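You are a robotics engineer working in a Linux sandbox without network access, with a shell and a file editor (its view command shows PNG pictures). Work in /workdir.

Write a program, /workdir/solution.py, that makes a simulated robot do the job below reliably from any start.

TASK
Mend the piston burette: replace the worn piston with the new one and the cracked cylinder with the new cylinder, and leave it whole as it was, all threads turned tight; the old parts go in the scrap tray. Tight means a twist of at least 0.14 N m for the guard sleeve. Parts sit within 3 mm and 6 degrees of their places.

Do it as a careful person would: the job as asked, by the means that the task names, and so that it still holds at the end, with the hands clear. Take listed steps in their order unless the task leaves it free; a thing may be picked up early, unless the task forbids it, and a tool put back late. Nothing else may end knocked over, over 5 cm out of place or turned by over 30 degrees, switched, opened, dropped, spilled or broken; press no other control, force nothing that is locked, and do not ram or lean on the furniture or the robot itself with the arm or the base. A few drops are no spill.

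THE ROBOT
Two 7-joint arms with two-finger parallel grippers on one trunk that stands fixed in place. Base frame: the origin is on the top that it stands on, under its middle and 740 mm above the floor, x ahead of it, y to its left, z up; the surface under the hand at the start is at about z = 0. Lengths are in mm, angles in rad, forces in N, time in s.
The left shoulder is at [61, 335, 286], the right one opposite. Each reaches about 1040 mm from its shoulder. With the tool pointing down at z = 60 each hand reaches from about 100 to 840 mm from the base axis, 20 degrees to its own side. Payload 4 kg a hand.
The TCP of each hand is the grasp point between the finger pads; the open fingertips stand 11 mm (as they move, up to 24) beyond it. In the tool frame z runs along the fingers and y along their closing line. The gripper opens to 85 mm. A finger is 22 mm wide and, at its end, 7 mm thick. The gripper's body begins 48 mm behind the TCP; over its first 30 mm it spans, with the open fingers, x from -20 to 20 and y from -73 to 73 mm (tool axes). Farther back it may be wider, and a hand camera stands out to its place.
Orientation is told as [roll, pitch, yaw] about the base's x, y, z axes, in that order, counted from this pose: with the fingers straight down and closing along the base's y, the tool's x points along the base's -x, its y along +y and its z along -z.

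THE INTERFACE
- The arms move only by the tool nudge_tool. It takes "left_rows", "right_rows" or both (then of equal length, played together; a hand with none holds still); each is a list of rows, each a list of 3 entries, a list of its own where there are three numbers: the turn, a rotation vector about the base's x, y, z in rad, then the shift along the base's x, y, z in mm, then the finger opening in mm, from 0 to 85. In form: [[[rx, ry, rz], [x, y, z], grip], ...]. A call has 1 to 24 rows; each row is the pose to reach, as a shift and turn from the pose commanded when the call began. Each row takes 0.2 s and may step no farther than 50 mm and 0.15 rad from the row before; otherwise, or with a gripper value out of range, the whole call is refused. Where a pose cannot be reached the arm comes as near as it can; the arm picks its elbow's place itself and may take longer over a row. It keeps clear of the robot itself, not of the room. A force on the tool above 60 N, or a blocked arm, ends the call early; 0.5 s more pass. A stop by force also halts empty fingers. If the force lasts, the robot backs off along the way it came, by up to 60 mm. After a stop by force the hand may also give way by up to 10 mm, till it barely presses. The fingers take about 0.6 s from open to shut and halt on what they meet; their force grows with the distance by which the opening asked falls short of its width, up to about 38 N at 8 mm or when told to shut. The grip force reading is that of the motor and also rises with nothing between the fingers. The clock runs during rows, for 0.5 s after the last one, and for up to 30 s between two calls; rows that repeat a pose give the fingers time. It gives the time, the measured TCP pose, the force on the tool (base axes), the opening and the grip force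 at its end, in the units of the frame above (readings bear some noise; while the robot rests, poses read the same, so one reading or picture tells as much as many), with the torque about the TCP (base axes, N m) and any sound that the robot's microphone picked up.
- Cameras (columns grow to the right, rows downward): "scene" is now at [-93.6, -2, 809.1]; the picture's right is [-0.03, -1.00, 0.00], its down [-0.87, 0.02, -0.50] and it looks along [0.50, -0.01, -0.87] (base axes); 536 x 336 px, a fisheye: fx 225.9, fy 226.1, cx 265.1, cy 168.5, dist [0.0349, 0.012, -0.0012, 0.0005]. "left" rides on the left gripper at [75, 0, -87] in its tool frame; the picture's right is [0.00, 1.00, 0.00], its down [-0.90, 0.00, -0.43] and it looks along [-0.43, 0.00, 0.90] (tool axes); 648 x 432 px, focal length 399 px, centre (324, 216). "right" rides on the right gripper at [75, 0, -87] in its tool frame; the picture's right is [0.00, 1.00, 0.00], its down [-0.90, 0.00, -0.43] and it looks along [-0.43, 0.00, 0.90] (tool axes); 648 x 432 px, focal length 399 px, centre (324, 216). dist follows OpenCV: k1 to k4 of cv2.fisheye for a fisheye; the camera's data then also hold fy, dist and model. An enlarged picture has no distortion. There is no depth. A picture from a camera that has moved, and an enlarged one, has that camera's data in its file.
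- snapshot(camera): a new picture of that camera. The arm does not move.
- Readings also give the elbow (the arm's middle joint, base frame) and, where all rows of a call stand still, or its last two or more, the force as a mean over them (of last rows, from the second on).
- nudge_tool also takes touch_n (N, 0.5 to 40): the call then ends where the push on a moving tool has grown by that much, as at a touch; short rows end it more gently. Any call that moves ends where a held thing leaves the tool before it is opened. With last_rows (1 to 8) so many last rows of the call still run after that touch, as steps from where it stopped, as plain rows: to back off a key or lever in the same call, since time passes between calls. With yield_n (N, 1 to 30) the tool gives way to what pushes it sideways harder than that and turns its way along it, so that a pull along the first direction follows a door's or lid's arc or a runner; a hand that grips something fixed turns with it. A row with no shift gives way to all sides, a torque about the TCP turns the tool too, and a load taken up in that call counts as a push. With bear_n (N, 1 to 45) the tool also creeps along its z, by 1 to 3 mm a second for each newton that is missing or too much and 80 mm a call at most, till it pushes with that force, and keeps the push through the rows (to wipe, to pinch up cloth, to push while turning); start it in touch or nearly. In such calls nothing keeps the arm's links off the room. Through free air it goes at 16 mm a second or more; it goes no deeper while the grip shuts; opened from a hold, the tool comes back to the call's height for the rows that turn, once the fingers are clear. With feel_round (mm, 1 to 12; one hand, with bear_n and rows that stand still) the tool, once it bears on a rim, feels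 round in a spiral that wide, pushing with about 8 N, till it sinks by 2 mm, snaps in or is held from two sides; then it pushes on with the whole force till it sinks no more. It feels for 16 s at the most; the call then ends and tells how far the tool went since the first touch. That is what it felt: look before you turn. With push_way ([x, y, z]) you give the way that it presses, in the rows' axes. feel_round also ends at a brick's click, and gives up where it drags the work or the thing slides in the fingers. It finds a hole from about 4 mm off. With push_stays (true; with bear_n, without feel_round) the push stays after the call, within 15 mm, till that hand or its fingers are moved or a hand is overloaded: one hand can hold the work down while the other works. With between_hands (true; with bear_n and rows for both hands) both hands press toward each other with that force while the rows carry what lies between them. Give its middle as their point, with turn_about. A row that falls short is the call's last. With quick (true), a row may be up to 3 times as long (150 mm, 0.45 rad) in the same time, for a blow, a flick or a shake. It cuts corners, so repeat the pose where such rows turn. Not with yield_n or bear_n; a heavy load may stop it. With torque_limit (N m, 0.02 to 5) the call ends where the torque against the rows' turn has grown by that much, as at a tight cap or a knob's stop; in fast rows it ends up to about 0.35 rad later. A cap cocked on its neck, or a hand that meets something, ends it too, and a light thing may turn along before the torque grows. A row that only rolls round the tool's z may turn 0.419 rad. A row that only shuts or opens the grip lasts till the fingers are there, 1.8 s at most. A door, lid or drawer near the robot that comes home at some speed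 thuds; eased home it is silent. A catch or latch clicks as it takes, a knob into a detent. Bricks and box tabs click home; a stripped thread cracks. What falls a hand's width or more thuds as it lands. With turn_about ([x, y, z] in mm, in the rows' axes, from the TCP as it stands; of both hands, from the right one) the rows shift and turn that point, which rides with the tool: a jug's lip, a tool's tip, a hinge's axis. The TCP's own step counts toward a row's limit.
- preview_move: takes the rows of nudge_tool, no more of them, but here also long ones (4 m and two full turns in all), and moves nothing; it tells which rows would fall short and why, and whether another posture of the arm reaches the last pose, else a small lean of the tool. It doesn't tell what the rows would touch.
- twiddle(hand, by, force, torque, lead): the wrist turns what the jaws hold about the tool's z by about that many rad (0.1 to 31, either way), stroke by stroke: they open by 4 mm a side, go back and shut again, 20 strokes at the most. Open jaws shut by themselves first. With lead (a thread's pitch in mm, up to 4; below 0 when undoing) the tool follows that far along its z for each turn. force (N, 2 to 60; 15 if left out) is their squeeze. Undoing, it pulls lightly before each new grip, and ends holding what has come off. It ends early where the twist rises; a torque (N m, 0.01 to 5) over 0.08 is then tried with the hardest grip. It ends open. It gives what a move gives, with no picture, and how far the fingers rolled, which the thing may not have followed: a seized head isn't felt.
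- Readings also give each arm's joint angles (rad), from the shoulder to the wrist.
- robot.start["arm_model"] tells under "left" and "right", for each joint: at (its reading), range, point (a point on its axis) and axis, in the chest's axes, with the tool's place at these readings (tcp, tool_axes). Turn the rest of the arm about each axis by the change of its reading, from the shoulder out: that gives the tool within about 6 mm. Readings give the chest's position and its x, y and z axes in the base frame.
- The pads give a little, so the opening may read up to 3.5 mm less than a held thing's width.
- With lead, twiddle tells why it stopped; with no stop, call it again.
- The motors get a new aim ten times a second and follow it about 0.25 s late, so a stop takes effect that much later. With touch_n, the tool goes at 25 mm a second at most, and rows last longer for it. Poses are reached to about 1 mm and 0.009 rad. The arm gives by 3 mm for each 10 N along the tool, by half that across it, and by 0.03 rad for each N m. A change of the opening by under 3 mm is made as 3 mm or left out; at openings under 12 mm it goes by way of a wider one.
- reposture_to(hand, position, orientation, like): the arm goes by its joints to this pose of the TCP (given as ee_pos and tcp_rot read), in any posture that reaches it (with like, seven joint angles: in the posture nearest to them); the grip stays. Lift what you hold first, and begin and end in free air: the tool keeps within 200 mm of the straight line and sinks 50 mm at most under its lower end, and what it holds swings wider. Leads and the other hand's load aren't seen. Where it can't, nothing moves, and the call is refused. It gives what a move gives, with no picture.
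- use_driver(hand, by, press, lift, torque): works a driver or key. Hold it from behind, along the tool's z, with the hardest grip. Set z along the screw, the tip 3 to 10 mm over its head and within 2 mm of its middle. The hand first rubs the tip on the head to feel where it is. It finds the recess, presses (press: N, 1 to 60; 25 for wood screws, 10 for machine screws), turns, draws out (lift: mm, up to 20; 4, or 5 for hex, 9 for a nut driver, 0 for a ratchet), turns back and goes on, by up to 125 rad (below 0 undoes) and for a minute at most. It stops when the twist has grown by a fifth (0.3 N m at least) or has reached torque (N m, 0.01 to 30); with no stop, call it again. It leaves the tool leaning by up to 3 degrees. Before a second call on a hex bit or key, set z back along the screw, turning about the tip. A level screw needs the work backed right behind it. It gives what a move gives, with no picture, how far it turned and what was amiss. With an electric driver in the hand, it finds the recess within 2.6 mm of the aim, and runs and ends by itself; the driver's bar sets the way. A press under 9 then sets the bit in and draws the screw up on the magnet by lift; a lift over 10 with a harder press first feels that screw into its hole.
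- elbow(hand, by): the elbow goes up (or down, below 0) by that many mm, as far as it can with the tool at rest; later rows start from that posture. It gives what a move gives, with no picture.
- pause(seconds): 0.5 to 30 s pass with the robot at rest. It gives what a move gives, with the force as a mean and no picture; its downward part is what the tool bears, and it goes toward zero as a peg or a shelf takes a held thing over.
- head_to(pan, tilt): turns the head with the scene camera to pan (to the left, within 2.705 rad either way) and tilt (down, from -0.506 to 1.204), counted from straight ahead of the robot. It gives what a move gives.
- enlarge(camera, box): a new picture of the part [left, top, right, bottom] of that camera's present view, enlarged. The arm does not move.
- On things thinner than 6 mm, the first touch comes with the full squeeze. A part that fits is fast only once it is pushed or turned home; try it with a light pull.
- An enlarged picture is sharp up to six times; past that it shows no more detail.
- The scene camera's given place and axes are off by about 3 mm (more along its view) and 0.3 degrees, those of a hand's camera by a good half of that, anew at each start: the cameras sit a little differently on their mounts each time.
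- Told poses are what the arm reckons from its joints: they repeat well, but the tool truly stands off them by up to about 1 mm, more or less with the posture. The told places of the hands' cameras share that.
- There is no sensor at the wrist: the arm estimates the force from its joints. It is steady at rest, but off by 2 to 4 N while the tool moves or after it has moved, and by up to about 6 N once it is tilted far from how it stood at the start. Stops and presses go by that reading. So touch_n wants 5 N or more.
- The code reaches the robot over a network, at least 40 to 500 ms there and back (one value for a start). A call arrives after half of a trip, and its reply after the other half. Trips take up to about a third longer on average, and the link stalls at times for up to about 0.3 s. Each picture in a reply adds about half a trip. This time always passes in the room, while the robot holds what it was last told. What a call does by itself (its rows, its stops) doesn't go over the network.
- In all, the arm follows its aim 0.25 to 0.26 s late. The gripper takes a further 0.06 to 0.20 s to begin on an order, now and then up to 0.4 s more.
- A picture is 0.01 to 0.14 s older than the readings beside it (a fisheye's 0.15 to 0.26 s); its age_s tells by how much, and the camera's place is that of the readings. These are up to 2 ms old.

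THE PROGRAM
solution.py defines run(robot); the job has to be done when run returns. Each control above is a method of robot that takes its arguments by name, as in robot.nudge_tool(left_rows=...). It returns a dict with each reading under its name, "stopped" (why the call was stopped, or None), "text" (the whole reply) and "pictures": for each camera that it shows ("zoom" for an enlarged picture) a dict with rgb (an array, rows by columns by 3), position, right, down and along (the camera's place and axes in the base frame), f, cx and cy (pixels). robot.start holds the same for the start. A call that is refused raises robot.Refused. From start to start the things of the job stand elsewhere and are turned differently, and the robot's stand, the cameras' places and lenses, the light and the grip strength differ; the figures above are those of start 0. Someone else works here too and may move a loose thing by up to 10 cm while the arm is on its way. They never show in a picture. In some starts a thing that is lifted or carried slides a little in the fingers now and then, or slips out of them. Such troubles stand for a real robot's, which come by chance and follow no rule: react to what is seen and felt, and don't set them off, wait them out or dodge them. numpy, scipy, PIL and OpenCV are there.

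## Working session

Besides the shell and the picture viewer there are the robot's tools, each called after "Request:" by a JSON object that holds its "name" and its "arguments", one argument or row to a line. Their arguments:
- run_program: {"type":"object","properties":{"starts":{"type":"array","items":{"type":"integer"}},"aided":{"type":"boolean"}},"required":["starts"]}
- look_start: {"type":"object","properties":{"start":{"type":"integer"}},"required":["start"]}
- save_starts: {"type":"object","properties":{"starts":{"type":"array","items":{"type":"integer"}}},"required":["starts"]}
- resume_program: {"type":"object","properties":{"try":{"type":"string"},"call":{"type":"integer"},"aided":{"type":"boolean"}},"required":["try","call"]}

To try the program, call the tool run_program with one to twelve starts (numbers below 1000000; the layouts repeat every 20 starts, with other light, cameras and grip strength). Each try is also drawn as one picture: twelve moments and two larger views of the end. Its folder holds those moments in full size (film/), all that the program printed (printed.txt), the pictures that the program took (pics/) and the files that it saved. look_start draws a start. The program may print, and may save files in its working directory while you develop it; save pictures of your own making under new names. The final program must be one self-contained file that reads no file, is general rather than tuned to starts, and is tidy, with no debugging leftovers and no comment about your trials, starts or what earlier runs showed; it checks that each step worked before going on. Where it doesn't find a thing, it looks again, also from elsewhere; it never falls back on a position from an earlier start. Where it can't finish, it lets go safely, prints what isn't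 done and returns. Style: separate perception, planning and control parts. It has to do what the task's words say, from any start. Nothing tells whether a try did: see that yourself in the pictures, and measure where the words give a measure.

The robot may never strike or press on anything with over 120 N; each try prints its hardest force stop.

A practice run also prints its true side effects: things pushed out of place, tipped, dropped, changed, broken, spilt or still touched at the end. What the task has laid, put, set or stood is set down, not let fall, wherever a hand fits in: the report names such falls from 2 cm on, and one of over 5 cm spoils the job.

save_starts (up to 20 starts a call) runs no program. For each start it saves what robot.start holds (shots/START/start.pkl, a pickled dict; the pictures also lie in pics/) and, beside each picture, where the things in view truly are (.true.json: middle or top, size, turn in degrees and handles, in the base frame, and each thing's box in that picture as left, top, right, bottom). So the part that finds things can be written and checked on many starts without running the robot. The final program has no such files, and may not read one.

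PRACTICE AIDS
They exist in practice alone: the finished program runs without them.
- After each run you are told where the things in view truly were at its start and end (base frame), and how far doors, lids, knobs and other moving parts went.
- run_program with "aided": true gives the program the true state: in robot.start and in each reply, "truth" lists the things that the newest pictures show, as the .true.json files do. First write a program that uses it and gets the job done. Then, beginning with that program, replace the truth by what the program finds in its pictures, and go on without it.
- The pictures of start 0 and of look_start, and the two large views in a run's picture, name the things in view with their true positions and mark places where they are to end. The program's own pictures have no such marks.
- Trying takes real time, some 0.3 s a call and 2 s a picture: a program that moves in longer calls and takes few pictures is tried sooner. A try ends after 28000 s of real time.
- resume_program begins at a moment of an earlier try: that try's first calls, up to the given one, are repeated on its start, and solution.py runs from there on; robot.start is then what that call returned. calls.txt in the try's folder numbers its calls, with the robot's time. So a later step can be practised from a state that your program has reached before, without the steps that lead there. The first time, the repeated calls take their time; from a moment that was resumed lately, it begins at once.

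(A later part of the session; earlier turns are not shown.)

```bash
cd /workdir; wc -l src/*.py; cat src/a_geometry.py src/c_planning.py
```

```text
  271 src/a_geometry.py
  480 src/b_perception.py
  326 src/c_planning.py
  194 src/d_control.py
  394 src/e_job.py
 1665 total
"""Mend a piston burette with a two-armed robot.

The guard sleeve is unscrewed, the valve head is set aside, the cracked cylinder and the worn
piston go into the scrap tray, and the burette is built up again with the new parts.

Parts of this file: geometry, perception, planning, control, and the job itself.
Lengths are in mm, angles in rad, forces in N, all in the base frame unless stated otherwise.
"""
from dataclasses import dataclass, field, replace
from itertools import islice, product

import cv2
import numpy as np
from scipy import ndimage
from scipy.optimize import minimize
from scipy.spatial.transform import Rotation

# ======================================================================================
# Geometry
# ======================================================================================

UP = np.array([0.0, 0.0, 1.0])


class Failure(Exception):
    """The job cannot be finished."""


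class Setback(Exception):
    """A step went wrong in a way that another try can put right."""


def length(vectors):
    return np.linalg.norm(vectors, axis=-1)


def unit(vectors):
    return vectors / np.maximum(length(vectors), 1e-9)[..., None]


def wrap(angle):
    return (angle + np.pi) % (2 * np.pi) - np.pi


def level(heading):
    """Horizontal unit vectors."""
    return np.stack([np.cos(heading), np.sin(heading), np.zeros_like(heading)], -1)


def bearing(vectors):
    return np.arctan2(vectors[..., 1], vectors[..., 0])


def at_height(point, z):
    return np.array([point[0], point[1], z], float)


def grid(*ranges):
    """All combinations of the given values, one in each row."""
    return np.stack(np.meshgrid(*ranges, indexing="ij"), -1).reshape(-1, len(ranges)).astype(float)


def around(reach, step):
    """Values from -reach to reach, zero among them."""
    return step * np.arange(-(reach // step), reach // step + 1)


def tool_axes(yaw, tilt):
    """Tool axes (as columns) for a turn about the vertical and a lean about the closing line."""
    yaw, tilt = np.broadcast_arrays(np.asarray(yaw, float), np.asarray(tilt, float))
    ahead, sin, cos = level(yaw), np.sin(tilt)[..., None], np.cos(tilt)[..., None]
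    return np.stack([sin * UP - cos * ahead, level(yaw + np.pi / 2), -sin * ahead - cos * UP], -1)


def fingertip(opening):
    """How far the fingertips stand beyond the TCP."""
    return 24.0 - 13.0 * (opening / 85.0) ** 2.5


@dataclass(frozen=True)
class Stance:
    """A pose of the tool whose closing line is level; the fields may be arrays of such poses."""
    position: np.ndarray
    yaw: float
    tilt: float = 0.0

    @property
    def axes(self):
        return tool_axes(self.yaw, self.tilt)

    def shifted(self, shift):
        return replace(self, position=self.position + shift)

    def __getitem__(self, index):
        return Stance(self.position[index], self.yaw[index], self.tilt[index])


@dataclass(frozen=True)
class Pose:
    """Where a round part is: the middle of its foot, and its axis from foot to top.
    Both fields may be arrays of such poses."""
    foot: np.ndarray
    axis: np.ndarray = field(default_factory=UP.copy)

    @property
    def lean(self):
        return np.arctan2(length(self.axis[:2]), self.axis[2])

    @property
    def standing(self):
        return abs(self.axis[2]) > 0.9

    def at(self, height):
        return self.foot + np.multiply.outer(height, self.axis)

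    def __getitem__(self, index):
        return Pose(self.foot[index], self.axis[index])

    def seen_from(self, tool):
        return Pose((self.foot - tool.position) @ tool.axes, self.axis @ tool.axes)

    def carried_by(self, tool):
        return Pose(tool.position + tool.axes @ self.foot, tool.axes @ self.axis)


@dataclass(frozen=True)
class Place:
    """Where a square thing stands on the bench; the heading is that of its long side."""
    centre: np.ndarray
    heading: float

    @property
    def axes(self):
        return np.stack([level(self.heading), level(self.heading + np.pi / 2), UP], -1)

    def local(self, points):
        return (points - self.centre) @ self.axes

    def world(self, points):
        return self.centre + points @ self.axes.T


@dataclass(frozen=True)
class Part:
    """A round part. Its seat and its mouths are heights of its foot above the bench: when it is home,
    and wherever it has to find a way in as it goes on. The pinch is measured from its foot."""
    name: str
    radius: float
    height: float
    seat: float
    mouths: tuple
    pinch: float

    @property
    def opening(self):
        return 2 * self.radius + 16.0

    def middle(self, pose):
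        return pose.at(self.height / 2)

    def depth(self, lean):
        """How far it reaches below its middle when it leans that far from upright."""
        return abs(np.cos(lean)) * self.height / 2 + abs(np.sin(lean)) * self.radius


SLEEVE = Part("guard sleeve", 25.0, 89.0, 47.0, (143.0, 59.0), 71.0)
HEAD = Part("valve head", 14.0, 36.0, 107.0, (115.0,), 21.0)
OLD_CYLINDER = Part("cracked cylinder", 13.0, 70.0, 45.0, (87.0,), 55.0)
NEW_CYLINDER = replace(OLD_CYLINDER, name="new cylinder")
OLD_PISTON = Part("worn piston", 10.0, 26.0, 61.0, (75.0,), 20.0)
NEW_PISTON = replace(OLD_PISTON, name="new piston")
CYLINDERS = (OLD_CYLINDER, NEW_CYLINDER)

BASE_SIZE = np.array([120.0, 110.0, 40.0])
BASE_TABS = np.array([168.0, 24.0, 7.0])
BOSS_RADIUS, BOSS_TOP = 19.5, 55.0
ROD_RADIUS, ROD_TOP = 3.5, 75.0
TRAY_SIZE, TRAY_FLOOR = np.array([150.0, 120.0, 28.0]), 4.0
LEAFLET_SIZE, LEAFLET_LEAN = np.array([420.0, 193.0, 265.0]), 0.59
THREAD_PITCH, THREAD_TURNS = 2.0, 3.0
# The bench that the burette is clamped to, measured from the burette.
BENCH_SIDES, BENCH_FRONT, RAIL, RAIL_TOP, WALL = 640.0, 370.0, 480.0, 75.0, 600.0


def to_segment(points, start, end):
    start, span = np.asarray(start, float), np.subtract(end, start)
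    share = np.clip((points - start) @ span / (span @ span), 0, 1)
    return length(points - start - share[..., None] * span)


def to_solid(excess):
    """Signed distance from a solid, given how far points lie beyond each pair of its faces."""
    return length(np.maximum(excess, 0)) + np.minimum(excess.max(-1), 0)


def to_box(local, size):
    return to_solid(np.abs(local - UP * size[2] / 2) - size / 2)


def to_round(points, pose, radius, height):
    offset = points - pose.at(height / 2)
    along = offset @ pose.axis
    across = length(offset - along[..., None] * pose.axis)
    return to_solid(np.stack([across - radius, np.abs(along) - height / 2], -1))


def to_tray_wall(local):
    across = np.abs(to_solid(np.abs(local[..., :2]) - (TRAY_SIZE[:2] / 2 - 2)))
    return to_solid(np.stack([across - 3, local[..., 2] - TRAY_SIZE[2]], -1))


def to_leaflet(local):
    """The leaflet leans back from its front edge; the room behind it counts as solid."""
    front = (local[..., 2] * LEAFLET_LEAN - local[..., 1] - LEAFLET_SIZE[1] / 2) / np.hypot(1, LEAFLET_LEAN)
    return np.maximum(to_box(local, LEAFLET_SIZE), front) - 8


@dataclass
class Scene:
    """What is known of the bench. The robot's posts are rods with two ends and a radius.
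    A part is in `parts` while it is neither held nor lost."""
    burette: Place
    tray: Place
    leaflet: Place
    posts: list
    parts: dict = field(default_factory=dict)

    def shift(self, offset):
        self.burette, self.tray, self.leaflet = (replace(place, centre=place.centre + offset)
                                                 for place in (self.burette, self.tray, self.leaflet))
        self.parts = {part: replace(pose, foot=pose.foot + offset) for part, pose in self.parts.items()}

    def seat(self, part):
        return Pose(at_height(self.burette.centre, part.seat))

    def on_burette(self, pose):
        return length((pose.foot - self.burette.centre)[:2]) < 8 and pose.lean < 0.3

    def in_tray(self, points):
        return (np.abs(self.tray.local(points))[..., :2] < TRAY_SIZE[:2] / 2).all(-1)

    def ground(self, points):
        """Height of what a loose part would rest on at these places."""
        on_base = (np.abs(self.burette.local(points))[..., :2] < BASE_SIZE[:2] / 2).all(-1)
        return np.where(on_base, BASE_SIZE[2], np.where(self.in_tray(points), TRAY_FLOOR, 0.0))

    def on_bench(self, points, margin):
        sideways, back, _ = np.moveaxis(self.burette.local(points), -1, 0)
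        return (np.abs(sideways) < BENCH_SIDES - margin) & (margin - BENCH_FRONT < back) & (back < RAIL - margin)

    def distance(self, points, skip=()):
        """Distance of points from all that stands on the bench and behind it."""
        boss, on_base = Pose(self.burette.centre), self.burette.local(points)
        distances = [to_box(on_base, BASE_SIZE), to_box(on_base, BASE_TABS),
                     np.maximum(RAIL - on_base[..., 1], on_base[..., 2] - RAIL_TOP), WALL - on_base[..., 1],
                     to_tray_wall(self.tray.local(points)), to_leaflet(self.leaflet.local(points))]
        distances += [to_segment(points, start, end) - radius for start, end, radius in self.posts]
        if "boss" not in skip:
            distances += [to_round(points, boss, BOSS_RADIUS, BOSS_TOP),
                          to_round(points, boss, ROD_RADIUS, ROD_TOP)]
        distances += [to_round(points, pose, part.radius, part.height)
                      for part, pose in self.parts.items() if part not in skip]
        return np.min(distances, axis=0)

    def sightline(self, points, eyes, skip=()):
        """How closely the lines of sight to these points pass anything else."""
        ranges = np.r_[10:100:12, 100:500:40].reshape(-1, *points.ndim * [1])
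        reached = np.minimum(ranges, length(eyes - points)[..., None])
        return self.distance(points + reached * unit(eyes - points), skip).min(0)


# ======================================================================================
# Planning
# ======================================================================================

TRUNK = [((0, 0, 0), (0, 0, 100), 55), ((-120, 0, 0), (-45, 0, 0), 75), ((-100, 0, 100), (55, 0, 100), 32),
         ((30, 0, 110), (-95, 0, 760), 35), ((-95, 0, 810), (-95, 0, 811), 85)]
CAMERA = np.array([75.0, 0.0, -87.0])
BENCH, TRAY, BURETTE = "on the bench", "in the scrap tray", "on the burette"
PINCH_DEPTH = 10.0
CRUISE = 100.0
HOVER = 14.0
GAP = 4.0
YAWS = np.arange(36) * np.pi / 18
TILTS = np.radians([0, -15, 15, -30, 30, -42, 45, 60, 70])
LYING = (np.pi / 2, -np.pi / 2)


def hand_spheres(opening):
    """The hand as rows of x, y, z and radius in the tool frame."""
    tip, half = fingertip(opening), opening / 2
    finger = [(x, half + 3.5, tip - back, 4.5) for x in (-7, 0, 7) for back in (4, 14, 26)]
    finger += [(x, half + 11, tip - 28, 9) for x in (-5, 5)]
    finger += [(0, half + 13, tip - 42, 14), (0, half + 13, tip - 58, 18),
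               (0, 30 + 0.27 * opening, -62, 21), (0, 28 + 0.15 * opening, -85, 22)]
    body = [(0, 0, -73, 25), (0, 0, -105, 42), (0, 0, -305, 58)] + [(0, 0, -z, 48) for z in (140, 180, 220, 260)]
    fittings = [(80, 0, -98, 24), (50, 0, -118, 18), (-42, 0, -95, 19), (-42, 0, -112, 19)]
    fittings += [(54, y, -150, 20) for y in (-32, 0, 32)]
    return np.array(finger + [(x, -y, z, r) for x, y, z, r in finger] + body + fittings)


def part_spheres(part, pose):
    """A part as spheres along its axis and points round both of its ends."""
    first = unit(np.cross(pose.axis, [0.0, 1.0, 0.0]))
    turns = np.arange(8)[:, None] * np.pi / 4
    ring = part.radius * (np.cos(turns) * first + np.sin(turns) * np.cross(pose.axis, first))
    rims = np.vstack([pose.foot + ring, pose.at(part.height) + ring])
    core = pose.at(np.linspace(part.radius, part.height - part.radius, 4))
    return np.vstack([np.c_[rims, np.zeros(16)], np.c_[core, np.full(4, part.radius)]])


def eased_steps(distance, angle, pace):
    """Shares of a leg, one for each row, so that it starts and ends slowly."""
    count = int(np.ceil(1.5 * max(distance / pace, angle / 0.135, 0.5)))
    return (1 - np.cos(np.pi * np.arange(1, count + 1) / count)) / 2


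def leg(start, end, pace=40.0, about=None):
    """Stances from one to another: on a straight line, or swinging about a vertical axis."""
    turn, lean = end.yaw - start.yaw, end.tilt - start.tilt
    distance = length(end.position - start.position)
    share = eased_steps(distance if about is None else 1.3 * distance, np.hypot(turn, lean), pace)
    position = start.position + np.outer(share, end.position - start.position)
    if about is not None:
        first, last = (start.position - about)[:2], (end.position - about)[:2]
        heading = bearing(first) + share * wrap(bearing(last) - bearing(first))
        radius = length(first) + share * (length(last) - length(first))
        position[:, :2] = about[:2] + radius[:, None] * level(heading)[:, :2]
    return Stance(position, start.yaw + share * turn, start.tilt + share * lean)


def joined(paths):
    return Stance(*(np.concatenate([getattr(path, name) for path in paths]) for name in ("position", "yaw", "tilt")))


def off_ground(part, position, yaw, tilt, ground):
    """A stance, raised if need be so that fingers shut on the part stay clear of the ground."""
    lowest = ground + fingertip(2 * part.radius) * np.cos(tilt) + 11 * abs(np.sin(tilt)) + 2.5
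    return Stance(position + np.multiply.outer(np.maximum(lowest - position[..., 2], 0), UP), yaw, tilt + 0 * yaw)


def pinching(part, pose, yaw, tilt, ground):
    """The stance in which the fingers take a part."""
    point = pose.foot + np.where(pose.axis[..., 2:] < -0.9, part.height - part.pinch, part.pinch) * pose.axis
    return off_ground(part, point - PINCH_DEPTH * tool_axes(yaw, tilt)[..., 2], yaw, tilt, ground)


def setting(part, hold, place, yaw, lean):
    """The stance in which a held part rests on a place, leaning that far from upright."""
    tilt = wrap(np.arctan2(hold.axis[0], -hold.axis[2]) + lean)
    position = place + part.depth(lean) * UP - tool_axes(yaw, tilt) @ part.middle(hold)
    return off_ground(part, position, yaw, tilt, place[..., 2] if lean in LYING else 0.0)


class Linkage:
    """An arm as upper arm, forearm and hand, with the elbow held as high as it goes."""
    ELBOW_BEND = (0.45, 2.44)
    WRIST_BEND = (0.3, 1.95)
    WRIST_SWING = 1.5
    ROLL = 2.55
    REST_JOINTS = [0.0, -0.15, 0.0, 1.42, 0.0, 0.97, 0.0]

    def __init__(self, model, chest):
        points = np.array(model["point"])
        self.shoulder = at_height(points[0], points[1][2]) + chest
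        self.upper = length(points[3] - points[1])
        self.fore = length(points[5] - points[3])
        self.hand = length(np.array(model["tcp"]) - points[5])
        foot = at_height(self.shoulder, 0)
        self.column = [(foot, self.shoulder - 60 * UP, 47), (foot - [25, 0, 0], foot + [-25, 0, 100], 42),
                       (self.shoulder - 10 * UP, self.shoulder, 62)]
        self.rest = Stance(self.shoulder + [480, 0, 315], np.pi, 0.9)
        self.resting_elbow, wrist, _, _ = self.posture(self.rest.position, self.rest.axes)
        self.resting_links = [(self.shoulder - 20 * UP, self.shoulder + 40 * UP, 75),
                              (self.shoulder, self.resting_elbow, 65),
                              (self.resting_elbow, wrist, 60), (wrist, self.rest.position, 80)]

    def posture(self, position, axes):
        """Elbow, wrist, roll of the last joint, and how far the other joints are from their ends."""
        along = axes[..., 2]
        wrist = position - self.hand * along
        outward = unit(wrist - self.shoulder)
        upward = unit(UP - outward * outward[..., 2:])
        square = length(wrist - self.shoulder) ** 2 - self.upper ** 2 - self.fore ** 2
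        bend = np.arccos(np.clip(square / (2 * self.upper * self.fore), -1, 1))
        rise = np.arctan2(self.fore * np.sin(bend), self.upper + self.fore * np.cos(bend))[..., None]
        elbow = self.shoulder + self.upper * (np.cos(rise) * outward + np.sin(rise) * upward)
        forearm = unit(wrist - elbow)
        hinge = unit(np.cross(forearm, along))
        wrist_bend = np.arccos(np.clip((forearm * along).sum(-1), -1, 1))
        swing = np.arccos(np.clip((hinge * np.cross(upward, outward)).sum(-1), -1, 1))
        neutral = np.cross(along, hinge)
        roll = np.arctan2(-(neutral * axes[..., 1]).sum(-1), (neutral * axes[..., 0]).sum(-1))
        slack = np.min([bend - self.ELBOW_BEND[0], self.ELBOW_BEND[1] - bend,
                        wrist_bend - self.WRIST_BEND[0], self.WRIST_BEND[1] - wrist_bend,
                        self.WRIST_SWING - swing], axis=0)
        return elbow, wrist, roll, slack


@dataclass(frozen=True)
class Spots:
    """Places where a part may be put, and the leans at which it may rest there.
    The costs have a row for each place, and in it one value, or one for each heading of the part."""
    region: str
    places: np.ndarray
    costs: np.ndarray
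    leans: tuple = (0.0,)

    def choices(self, lean):
        """Each place with each yaw of the tool, and the cost of that."""
        costs = np.roll(self.costs + 0 * YAWS, len(YAWS) // 2 if lean < 0 else 0, axis=1)
        return np.repeat(self.places, len(YAWS), axis=0), np.tile(YAWS, len(self.places)), costs.ravel()


class Planner:
    """Chooses stances and paths for one arm while the other one rests."""

    def __init__(self, scene, arm, other):
        self.scene, self.arm, self.other = scene, arm, other

    def distance(self, points, skip=()):
        to_arm = np.min([to_segment(points, a, b) - radius for a, b, radius in self.other.resting_links], axis=0)
        return np.minimum(to_arm, self.scene.distance(points, skip))

    def judge(self, stances, spheres, skip=()):
        """For each stance: its clearance (below zero if the arm cannot take it), and a cost."""
        axes = stances.axes
        elbow, wrist, roll, slack = self.arm.posture(stances.position, axes)
        forearm = wrist[:, None] + np.linspace(0.2, 1, 5)[:, None] * (elbow - wrist)[:, None]
        centres = stances.position[:, None] + spheres[:, :3] @ axes.transpose(0, 2, 1)
        centres, radii = np.hstack([centres, forearm]), np.r_[spheres[:, 3], np.full(5, 48.0)]
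        possible = (slack > 0) & (np.abs(roll) < self.arm.ROLL) & ((centres[..., 2] - radii).min(-1) > 1.5)
        gaps = np.full(centres.shape[:2], -1.0)
        gaps[possible] = self.distance(centres[possible], skip) - radii
        cost = np.exp(-gaps.clip(0) / 10).sum(-1) + 0.15 * roll ** 2 + 2 * np.exp(-8 * slack.clip(0))
        return gaps.min(-1), cost

    def ranked(self, stances, opening, rise, skip, target, extra_cost=0.0):
        """Those stances that can be entered from straight above, the best one first.
        It counts for a stance if the camera sees the target from up there."""
        spheres = hand_spheres(opening + 2)
        judged = [self.judge(stances.shifted(share * rise * UP), spheres, skip) for share in (0, 0.5, 1)]
        eyes = stances.position + rise * UP + stances.axes @ CAMERA
        hidden = np.exp(-self.scene.sightline(np.broadcast_to(target, eyes.shape), eyes, skip).clip(-4) / 4)
        cost = judged[0][1] + judged[2][1] + 10 * hidden + extra_cost
        clear = (np.min([gap for gap, _ in judged], axis=0) > GAP) & np.isfinite(cost)
        return [stances[index] for index in np.argsort(cost) if clear[index]]

    def _excused(self, part, pose):
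        """What the fingers may come close to when they are at this part."""
        if not self.scene.on_burette(pose):
            return [part]
        return [part, "boss"] + [other for other, at in self.scene.parts.items() if self.scene.on_burette(at)]

    def rise(self, part, pose):
        """How far above its place the hand hovers, so that both it and the part are free."""
        top = part.height - part.pinch if pose.standing else part.radius
        travel = part.mouths[0] - part.seat if self.scene.on_burette(pose) else 0
        return max(top + 18, travel) + HOVER

    def views(self, place):
        """Stances from which the camera looks at a place and all round it."""
        yaws, tilts = grid(YAWS, TILTS[:7]).T
        target = place + 15 * UP
        stances = Stance(target - 170 * tool_axes(yaws, tilts)[..., 2], yaws, tilts)
        return self.ranked(stances, 85.0, 0.0, (), target, 4 * (tilts + 0.25) ** 2)

    def grasps(self, part, pose, yaws, tilt):
        """Those stances with these yaws that can pinch a part."""
        stances = pinching(part, pose, yaws, tilt, self.scene.ground(part.middle(pose)))
        return self.ranked(stances, part.opening, self.rise(part, pose), self._excused(part, pose), part.middle(pose))

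    def settings(self, part, hold, spots):
        """A few ways to put the held part on one of the spots: a stance, a lean, and how high to hover."""
        for lean in spots.leans if len(spots.places) else ():
            places, yaws, cost = spots.choices(lean)
            stances = setting(part, hold, places, yaws, lean)
            pose, middles = hold.carried_by(stances[0]), places + part.depth(lean) * UP
            if not pose.standing:
                ends = middles + np.multiply.outer([-0.5, 0.5], part.height * level(yaws))
                cost = np.where(self.distance(ends, [part]).min(0) > part.radius + GAP, cost, np.inf)
            rise = self.rise(part, pose)
            for stance in self.ranked(stances, part.opening, rise, self._excused(part, pose), middles, cost)[:12:3]:
                yield stance, lean, rise

    def can_carry(self, part, pose, grasp, spots):
        """Whether the part, taken that way, can be put on one of the spots."""
        others = {other: at for other, at in self.scene.parts.items() if other != part}
        planner = Planner(replace(self.scene, parts=others), self.arm, self.other)
        start, load = grasp.shifted(self.rise(part, pose) * UP), (part, pose.seen_from(grasp))
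        return any(next(planner.routes(start, stance.shifted(rise * UP), 2 * part.radius, load), False)
                   for stance, _, rise in islice(planner.settings(*load, spots), 2))

    def ways_to_take(self, part, pose, spots):
        """Poses of the part, each with some grasps in which it can be taken to the spots."""
        poses = [pose]
        if part in CYLINDERS and not pose.standing:
            poses.append(Pose(pose.at(part.height), -pose.axis))
        for tilt, pose in product(TILTS[:1] if spots.region == BURETTE else TILTS, poses):
            for yaws in [YAWS] if pose.standing else bearing(pose.axis) + np.array([[0], [np.pi]]):
                grasps = self.grasps(part, pose, yaws, tilt)[:9:3]
                if grasps and self.can_carry(part, pose, grasps[0], spots):
                    yield pose, grasps

    def upright_reach(self, places):
        """How far from the ends of its joints the arm is over these places, tool pointing down."""
        return np.min([self.arm.posture(places + z * UP, tool_axes(0.0, 0.0))[3] for z in (30, 200)], axis=0)

    def bench_spots(self, part, reach=265, step=20, count=15):
        """Roomy places near the burette where this arm can take a part upright."""
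        offsets = grid(around(reach, step), around(reach, step), [0])
        places = self.scene.burette.centre + offsets
        room = self.distance(places + 20 * UP) - part.radius
        overhead = np.min([self.distance(places + z * UP) for z in (150, 250, 350)], axis=0)
        costs = length(offsets) / 100 + 6 * np.exp(-room / 30) + 6 * np.exp(-(overhead - 50) / 30)
        usable = (room > 20) & (overhead > 70) & (length(offsets) < reach) & self.scene.on_bench(places, 100)
        usable &= (places[:, 0] > 70) & (self.scene.ground(places) == 0) & (self.upright_reach(places) > 0.05)
        order = np.argsort(costs)
        order = order[usable[order]][:2 * count:2]
        return Spots(BENCH, places[order], costs[order, None])

    def turning_spots(self, part, spots, lying):
        """The spots for a part that is lying or else upside down, weighed by how well
        an arm can take it from there with the tilt that a quarter turn needs."""
        places, yaws, costs = spots.choices(0.0)
        axes = level(yaws) if lying else np.tile(-UP, (len(yaws), 1))
        poses = Pose(places + part.depth(lying * np.pi / 2) * UP - part.height / 2 * axes, axes)
        grasps = pinching(part, poses, yaws + np.pi, np.radians(-30 if lying else 60), 0.0)
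        judged = [planner.judge(grasps, hand_spheres(part.opening + 4 * GAP), [part])
                  for planner in (self, Planner(self.scene, self.other, self.arm))]
        efforts = [np.where(gaps > 2 * GAP, effort, 100) for gaps, effort in judged]
        costs = (costs + np.min(efforts, axis=0)).reshape(-1, len(YAWS))
        return Spots(BENCH, spots.places, *((costs, LYING) if lying else (costs.min(1, keepdims=True), (np.pi,))))

    def tray_spots(self, part):
        """Places in the tray, clear of its walls and of what is in it."""
        places = self.scene.tray.world(grid([-36, -26, 26, 36], [-18, 0, 18], [TRAY_FLOOR]))
        room = self.distance(places + 10 * UP, [part]) - part.radius
        return Spots(TRAY, places[room > 12], 3 * np.exp(-room[room > 12, None] / 20), (0.0, np.pi) + LYING)

    def stops(self, part, goal):
        """Where to take a part: to its goal, or else to the bench, from where it is easier to take."""
        pose = self.scene.parts[part]
        if goal == TRAY:
            yield self.tray_spots(part)
        if goal == BURETTE and pose.lean < 0.3:
            yield Spots(BURETTE, self.scene.seat(part).foot[None], np.zeros((1, 1)))
        if pose.lean < 0.3:
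            yield self.bench_spots(part)
        spots = self.bench_spots(part, reach=500, step=40, count=60)
        yield spots
        if pose.lean > 0.3:
            yield self.turning_spots(part, spots, lying=True)
            yield self.turning_spots(part, spots, lying=False)

    def routes(self, start, goal, opening, load=None):
        """Clear paths, the most direct ones first, and at last one by way of the resting stance."""
        spheres = hand_spheres(opening)
        if load is not None:
            spheres = np.vstack([spheres, part_spheres(*load)])
        yield from islice(self._hops(start, goal, spheres), 3)
        for first in islice(self._hops(start, self.arm.rest, spheres), 1):
            for second in islice(self._hops(first[-1], goal, spheres), 2):
                yield joined([first, second])

    def _hops(self, start, goal, spheres):
        """Clear paths that rise, cross over and come down."""
        ends = joined([leg(start, start), leg(goal, goal)])
        needed = np.clip(self.judge(ends, spheres)[0].min() - 1, 0, 12)
        drop = -((spheres[:, :3] @ ends.axes[:, 2].T).T - spheres[:, 3]).min()
        near = length((goal.position - start.position)[:2]) < 25
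        heights = np.array([CRUISE, 160, 220, 300, 360, 0])[[5, 0, 1] if near else slice(None)] + drop
        turns = sorted(wrap(goal.yaw - start.yaw) + 2 * np.pi * np.array([-1, 0, 1]), key=abs)[:2]
        for height, turn, about, timing in product(heights, turns, (None, self.arm.shoulder), (0, -1, 1)):
            end = replace(goal, yaw=start.yaw + turn)
            first, last = (s.shifted(max(height - s.position[2], 0) * UP) for s in (start, end))
            corner = {0: [], -1: [replace(last, position=first.position)], 1: [replace(first, position=last.position)]}
            stops = [start, first] + corner[timing] + [last, end]
            legs = [(a, b) for a, b in zip(stops, stops[1:])
                    if length(b.position - a.position) + abs(b.yaw - a.yaw) + abs(b.tilt - a.tilt) > 0]
            path = joined([leg(a, b, about=about) for a, b in legs] or [leg(start, end)])
            dense = joined([leg(a, b, 15.0, about) for a, b in legs] or [path])
            if self.judge(dense, spheres)[0].min() >= needed:
                yield path

    def sweep(self, stance, opening):
        """The widest range of yaw through which the hand can turn about the burette."""
        yaws = bearing(stance.position - self.arm.shoulder) + np.pi + around(2.41, 0.1)
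        ring = Stance(np.tile(stance.position, (len(yaws), 1)), yaws, np.zeros(len(yaws)))
        gaps, _ = self.judge(ring, hand_spheres(opening), self._excused(SLEEVE, self.scene.seat(SLEEVE)))
        runs, count = ndimage.label(gaps > 2 * GAP)
        if count == 0:
            raise Failure("there is no room to turn the hand about the burette")
        widest = yaws[runs == 1 + np.bincount(runs)[1:].argmax()]
        return widest[0], widest[-1]
```

```bash
cd /workdir; cat src/e_job.py
```

```text
# ======================================================================================
# The job
# ======================================================================================

TRIES = 10
PROBES = np.vstack([np.zeros((2, 3)), 1.3 * level(np.arange(6) * np.pi / 3), 2.5 * level(np.arange(8) * np.pi / 4)])
LOOSE_FIT = {SLEEVE: THREAD_PITCH * THREAD_TURNS, NEW_CYLINDER: 8.0}
SEATED = 3.0
TIGHT = 0.28


class Job:
    """Takes the burette apart and builds it up again, checking every step."""

    def __init__(self, robot):
        self.body = Body(robot)
        self.hands = [Hand(self.body, side) for side in ("left", "right")]
        chest = np.array(robot.start["chest position"])
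        self.arms = {hand: Linkage(robot.start["arm_model"][hand.side], chest) for hand in self.hands}
        self.eyes = Eyes(robot, self.hands)
        self.scene, self.planners, self.main, self.busy = None, {}, None, None
        self.last_places, self.handled, self.screwed_on = {}, set(), True
        self.steps = [
            ("find the burette", self.survey),
            ("find the new piston", lambda: self.search(NEW_PISTON)),
            ("find the new cylinder", lambda: self.search(NEW_CYLINDER)),
            ("take off the guard sleeve", lambda: self.bring(SLEEVE, BENCH)),
            ("take off the valve head", lambda: self.bring(HEAD, BENCH)),
            ("scrap the cracked cylinder", lambda: self.bring(OLD_CYLINDER, TRAY)),
            ("scrap the worn piston", lambda: self.bring(OLD_PISTON, TRAY)),
            ("fit the new piston", lambda: self.bring(NEW_PISTON, BURETTE)),
            ("fit the new cylinder", lambda: self.bring(NEW_CYLINDER, BURETTE)),
            ("put the valve head back", lambda: self.bring(HEAD, BURETTE)),
            ("screw the guard sleeve on tight", lambda: self.bring(SLEEVE, BURETTE)),
            ("take the hands away", self.rest),
        ]

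    # ---------------------------------------------------------------- getting about

    def travel(self, hand, goals, drops=None):
        """Takes a hand to the first of these stances that it can get to, and from which it can go on
        down by its drop. Returns the number of that stance, or None."""
        if self.busy not in (None, hand):
            self.rest()
        for number, goal in enumerate(goals):
            for path in self.planners[hand].routes(hand.stance, goal, hand.opening, hand.load):
                end = path[-1]
                whole = path if drops is None else joined([path, leg(end, end.shifted(-drops[number] * UP))])
                if hand.can_follow(whole):
                    self.busy = hand
                    hand.follow(path)
                    return number
        return None

    def rest(self):
        """Takes the working hand up and away, with its elbow out of the head camera's view."""
        if self.busy is None:
            return
        hand, arm = self.busy, self.arms[self.busy]
        if self.travel(hand, [arm.rest]) is None:
            raise Setback(f"the {hand.side} hand has no clear way out")
        if length(hand.elbow - arm.resting_elbow) > 60:
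            hand.reposture(arm.rest, arm.REST_JOINTS)
        self.busy = None

    # ---------------------------------------------------------------- looking

    def survey(self):
        for hand in self.hands:
            hand.lift(max(400 - hand.position[2], 0))
            hand.reposture(self.arms[hand].rest, Linkage.REST_JOINTS)
        posts = TRUNK + [post for arm in self.arms.values() for post in arm.column]
        scene = self.scene = Scene(*self.eyes.furniture(), posts)
        for hand, other in (self.hands, self.hands[::-1]):
            self.planners[hand] = Planner(scene, self.arms[hand], self.arms[other])
        self.hands.sort(key=lambda hand: -self.planners[hand].upright_reach(scene.burette.centre))
        self.main = self.hands[0]
        scene.parts = {part: scene.seat(part) for part in (SLEEVE, HEAD, OLD_CYLINDER, OLD_PISTON)}
        scene.shift(self.eyes.calibrate(self.main, self.circle_sleeve(), scene.seat(SLEEVE)))

    def circle_sleeve(self):
        """Views of the sleeve from all round, which tell its axis and how the camera sits."""
        hand, seat, views = self.main, self.scene.seat(SLEEVE), []
        for share, rise in ((1.0, 110), (0.7, 45), (0.3, 110), (0.0, 45), (0.5, 70), (0.9, 70), (0.1, 70)):
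            over = Stance(seat.at(SLEEVE.pinch + PINCH_DEPTH + rise), 0.0)
            low, high = self.planners[hand].sweep(over, 85.0)
            yaws = (low + high) / 2 + (share - 0.5) * (high - low) * np.array([1.0, 0.85, 0.7])
            if self.travel(hand, [replace(over, yaw=yaw) for yaw in yaws]) is not None:
                views += filter(None, [self.eyes.sleeve_view(hand, seat)])
            if len(views) == 4:
                return views
        raise Failure("the guard sleeve cannot be made out on the burette")

    def look(self, hand, part):
        """Makes sure that a part is about where it is thought to be, and returns its exact pose."""
        guess = self.scene.parts.pop(part)
        self.last_places[part] = at_height(part.middle(guess), 0)
        pose = self.eyes.sight(hand, part, guess, self.scene)
        if pose is None:
            raise Setback(f"the {part.name} is not where it was")
        self.scene.parts[part] = pose
        return pose

    def likely_places(self, part, axes):
        """Where to look for a part: where it last was, what the head camera hints at, then all over."""
        def spread(step):
            places = last + grid(around(1200, step), around(1200, step), [0])
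            places = places[self.scene.on_bench(places, -step / 3) & (length(places) < 1000)]
            return places[np.argsort(length(places - last), kind="stable")]

        last = self.last_places.get(part, self.scene.burette.centre)
        if part in self.last_places:
            yield last
        for tiles in np.split(spread(2 * Eyes.TILE), [5, 9]):
            doubtful = []
            for tile in tiles:
                self.rest()
                for score, pose in self.eyes.glimpse(part, tile, axes, self.scene):
                    if score > Eyes.SURE:
                        yield part.middle(pose)
                    elif score > Eyes.SEEN:
                        doubtful.append((score, part.middle(pose)))
            yield from (place for _, place in sorted(doubtful, key=lambda hint: -hint[0])[:3])
        yield from spread(150)

    def search(self, part):
        axes = attitudes(part) if part in self.handled else [UP]
        for place in self.likely_places(part, axes):
            pose = self.inspect(part, place, axes)
            if pose is not None:
                self.scene.parts[part] = pose
                return
        raise Failure(f"the {part.name} is nowhere to be seen")

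    def inspect(self, part, place, axes):
        """Looks for a part round a place, with whichever hand can get a view of it."""
        place = at_height(place, self.scene.ground(place))
        for hand in self.hands:
            hand.opening = 85.0 if hand.position[2] > 180 else hand.opening
            if self.travel(hand, self.planners[hand].views(place)[:9:3]) is None:
                continue
            pose = None
            if part in self.handled and length((place - self.scene.burette.centre)[:2]) < 15:
                pose = self.eyes.sight(hand, part, self.scene.seat(part), self.scene)
            return pose or self.eyes.spot(hand, part, place, axes, self.scene)
        return None

    def check_hold(self, hand):
        """Sees whether the held part has slid in the fingers."""
        hand.note_hold(self.eyes.grip(hand) or hand.hold)

    # ---------------------------------------------------------------- moving parts

    def has_arrived(self, part, goal):
        pose = self.scene.parts[part]
        if self.scene.on_burette(pose):
            return goal == BURETTE and pose.foot[2] < part.seat + SEATED
        if goal == TRAY:
            return self.scene.in_tray(part.middle(pose))
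        return goal == BENCH and pose.lean < 0.3 and pose.foot[2] < TRAY_FLOOR + 2

    def bring(self, part, goal):
        for _ in range(TRIES):
            try:
                self.stand_down()
                if part not in self.scene.parts:
                    self.search(part)
                if not self.has_arrived(part, goal):
                    self.put(*self.pick(part, goal))
                if self.has_arrived(part, goal):
                    return
            except Setback as setback:
                print(f"Trying again: {setback}.")
                self.note_loss(part)
        raise Failure(f"the {part.name} could not be brought to rest {goal}")

    def note_loss(self, part):
        if self.busy is not None and self.busy.dropped_at is not None:
            self.last_places[part], self.busy.dropped_at = at_height(self.busy.dropped_at, 0), None

    def stand_down(self):
        """After a setback: stands on the bench what is still held, and takes the fingers clear."""
        hand = self.busy
        if hand is not None and hand.part is not None:
            over_burette = length((hand.position - self.scene.burette.centre)[:2]) < 30
            hand.lift(max((hand.part.mouths[0] if over_burette else 20) + HOVER - hand.bottom, 0))
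            self.check_hold(hand)
            self.put(hand, replace(self.planners[self.main].bench_spots(hand.part), leans=(0.0,) + LYING))
        elif hand is not None and hand.is_down:
            hand.lift(45)
            hand.is_down = False

    def pick(self, part, goal):
        """Takes a part up. Returns the hand that holds it, and the spots that it is bound for."""
        for spots in self.planners[self.main].stops(part, goal):
            for hand in self.hands[:1 if spots.region == BURETTE else 2]:
                planner = self.planners[hand]
                for pose, grasps in planner.ways_to_take(part, self.scene.parts[part], spots):
                    rise, hand.opening = planner.rise(part, pose), part.opening
                    number = self.travel(hand, [grasp.shifted(rise * UP) for grasp in grasps], len(grasps) * [rise])
                    if number is not None:
                        self.scene.parts[part] = pose
                        self.take(hand, part, grasps[number], rise)
                        return hand, spots
        raise Failure(f"no hand can get at the {part.name}")

    def take(self, hand, part, grasp, rise):
        """From above a part: looks, closes in, grips it and lifts it."""
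        planned = self.scene.parts[part]
        pose = self.look(hand, part)
        mounted = self.scene.on_burette(pose)
        if mounted:
            pose = Pose(at_height(self.scene.burette.centre, planned.foot[2]))
        elif length(part.middle(pose) - part.middle(planned)) > 8 or pose.axis @ planned.axis < 0.98:
            raise Setback(f"the {part.name} is not quite where it was")
        yaw = grasp.yaw + (0 if pose.standing else wrap(bearing(pose.axis) - bearing(planned.axis)))
        grasp = pinching(part, pose, yaw, grasp.tilt, self.scene.ground(part.middle(pose)))
        hand.move(grasp.shifted(rise * UP))
        self.handled.add(part)
        hand.is_down = True
        hand.move(grasp, pace=10, within=0.8, touch_n=15)
        if part == SLEEVE and self.screwed_on:
            self.unscrew(hand)
        else:
            hand.grip(part, pose)
        del self.scene.parts[part]
        if mounted and hand.feel(14, 2.0, 40):
            hand.feel(30, 2.0, 40)
        hand.move(replace(grasp.shifted(rise * UP), yaw=hand.stance.yaw), pace=20)
        hand.is_down = False
        self.check_hold(hand)

    def put(self, hand, spots):
        """Carries the held part to one of the spots, sets it down there, and looks how it rests."""
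        part = hand.part
        if spots.region == BURETTE and abs(hand.hold.axis[0]) > 0.15:
            raise Setback(f"the {part.name} sits askew in the fingers")
        for stance, lean, rise in self.planners[hand].settings(part, hand.hold, spots):
            if self.travel(hand, [stance.shifted(rise * UP)], [rise]) is not None:
                break
        else:
            raise Setback(f"there is no way to put the {part.name} {spots.region}")
        middle = part.middle(hand.hold.carried_by(stance))
        place = at_height(middle, self.scene.ground(middle))
        hand.is_down = True
        if spots.region == BURETTE:
            self.fit(hand, part, stance.yaw)
        else:
            self.set_down(hand, part, place, stance.yaw, lean)
        hand.lift(self.planners[hand].rise(part, Pose(np.zeros(3), self.scene.parts[part].axis)))
        hand.is_down = False
        self.look(hand, part)

    def aim(self, hand, place, yaw, lean, within):
        """Brings the held part to where it would rest on that place."""
        self.check_hold(hand)
        hand.move(setting(hand.part, hand.hold, place, yaw, lean), pace=10, within=within, touch_n=15)

    def lower(self, hand, height):
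        """Lowers the held part until it rests; tells whether that is at the given height."""
        for _ in range(3):
            if hand.bottom > height + 14:
                hand.feel(height + 8 - hand.bottom, 4.0, 14)
            hand.feel(min(height - hand.bottom, 0) - 7, 1.2, 8)
            if hand.bottom < height + 2:
                return True
        return False

    def set_down(self, hand, part, place, yaw, lean):
        self.aim(hand, place + 8 * UP, yaw, lean, within=2.0)
        self.lower(hand, place[2])
        if hand.position[2] > setting(part, hand.hold, place, yaw, lean).position[2] + 7:
            raise Setback(f"something is in the way of the {part.name}")
        pose = hand.release()
        axis = unit(pose.axis * ([1, 1, 0] if lean in LYING else UP))
        middle = at_height(part.middle(pose), place[2] + part.depth(lean))
        self.scene.parts[part] = Pose(middle - part.height / 2 * axis, axis)

    def fit(self, hand, part, yaw):
        """Threads the held part onto the burette, feeling for the way in, and takes it home."""
        for mouth in part.mouths:
            for probe in PROBES:
                self.aim(hand, at_height(self.scene.burette.centre, mouth + 4) + probe, yaw, 0.0, within=0.6)
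                hand.feel(-10, 1.0, 7)
                if hand.bottom < mouth - 3.5:
                    break
                hand.lift(6)
            else:
                raise Setback(f"the {part.name} does not go on")
        height = part.seat + LOOSE_FIT.get(part, 0.0)
        if not self.lower(hand, height) or part == NEW_CYLINDER:
            hand.press(15)
        if hand.bottom > height + 3:
            raise Setback(f"the {part.name} does not go home")
        self.scene.parts[part] = Pose(at_height(self.scene.burette.centre, height))
        hand.release()
        if part == NEW_CYLINDER:
            self.press_home(hand, part, yaw)
        if part == SLEEVE:
            self.tighten(hand)

    def press_home(self, hand, part, yaw):
        """Presses on the cylinder's rim with the fingertips, harder and harder, until it is home."""
        opening = 2 * part.radius - 9.5
        home = Stance(self.scene.seat(part).at(part.height + fingertip(opening)), yaw)
        hand.move(home.shifted(20 * UP), pace=15)
        hand.set_fingers(opening)
        hand.move(home.shifted(13 * UP), within=0.6)
        for force in (35, 45, 45):
            hand.feel(-16, 1.5, 8)
            hand.press(force)
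            if hand.position[2] < home.position[2] + 1.5:
                break
        self.scene.parts[part] = Pose(self.scene.seat(part).at(hand.position[2] - home.position[2]))
        hand.lift(8)
        hand.set_fingers(part.opening)

    # ---------------------------------------------------------------- the thread

    def regrip(self, hand, pose, yaw):
        """Winds the open hand back to that yaw and takes the sleeve anew."""
        if hand.part is not None:
            hand.release()
        start = hand.stance
        outward = bearing(start.position - self.arms[hand].shoulder) + np.pi
        goal = Stance(pose.at(SLEEVE.pinch + PINCH_DEPTH), yaw)
        hand.follow(leg(replace(start, yaw=outward + wrap(start.yaw - outward)), goal, 10))
        hand.move(goal, within=0.6)
        hand.grip(SLEEVE, pose)

    def thread_sweep(self, hand):
        over = Stance(self.scene.seat(SLEEVE).at(SLEEVE.pinch + PINCH_DEPTH), 0.0)
        return self.planners[hand].sweep(over, SLEEVE.opening)

    def unscrew(self, hand):
        """Turns the sleeve until a light pull lifts it off; it stays in the hand."""
        seat, (low, high), turns = self.scene.seat(SLEEVE), self.thread_sweep(hand), 0.0
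        while turns < 2 * THREAD_TURNS:
            self.regrip(hand, Pose(seat.at(THREAD_PITCH * min(turns, THREAD_TURNS))), low)
            turns += hand.screw(min(high - low, max(2 * np.pi * (THREAD_TURNS - turns) + 0.6, 2.0))) / (2 * np.pi)
            if turns > THREAD_TURNS and not hand.feel(10, 1.0, 9):
                self.screwed_on = False
                return
        raise Failure("the guard sleeve does not come off")

    def tighten(self, hand):
        """Runs the sleeve down, then turns it in small steps until it bears enough twist."""
        seat, (low, high) = self.scene.seat(SLEEVE), self.thread_sweep(hand)
        left, room, self.screwed_on = 2 * np.pi * THREAD_TURNS, 0.0, True
        while left > -4 * np.pi:
            if room < 0.1 or room < left + 0.8 < high - low:
                self.regrip(hand, Pose(seat.at(THREAD_PITCH * max(left, 0) / (2 * np.pi))), high)
                room = high - low
            went = hand.screw(-np.clip(left - 0.3, 0.05, room), torque_limit=0.8)
            left, room = left + went, room + went
            if left < 0.4 and hand.twist > TIGHT + 0.25:
                wound = hand.twist
                pose = hand.release()
                if wound - hand.twist > TIGHT:
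                    self.scene.parts[SLEEVE] = seat
                    return
                hand.grip(SLEEVE, pose)
        hand.release()
        raise Setback("the guard sleeve does not get tight")

    # ---------------------------------------------------------------- giving up

    def let_go(self):
        """Lowers what is still held until it rests on something, and opens the fingers."""
        hand = self.busy
        if hand is not None and hand.part is not None:
            hand.feel(-hand.bottom - 5, 3.0, 8)
            hand.release()
            hand.lift(60)

    def withdraw(self):
        """Leaves the bench in a safe state, as far as that can be done."""
        for step in (self.stand_down, self.let_go, self.stand_down, self.rest):
            try:
                step()
            except (Failure, Setback) as trouble:
                print(f"While withdrawing: {trouble}.")


def run(robot):
    job = Job(robot)
    for number, (_, step) in enumerate(job.steps):
        try:
            step()
        except (Failure, Setback) as trouble:
            print(f"Stopped: {trouble}. Not done: {'; '.join(name for name, _ in job.steps[number:])}.")
            job.withdraw()
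            return
    print("The burette is mended.")
```

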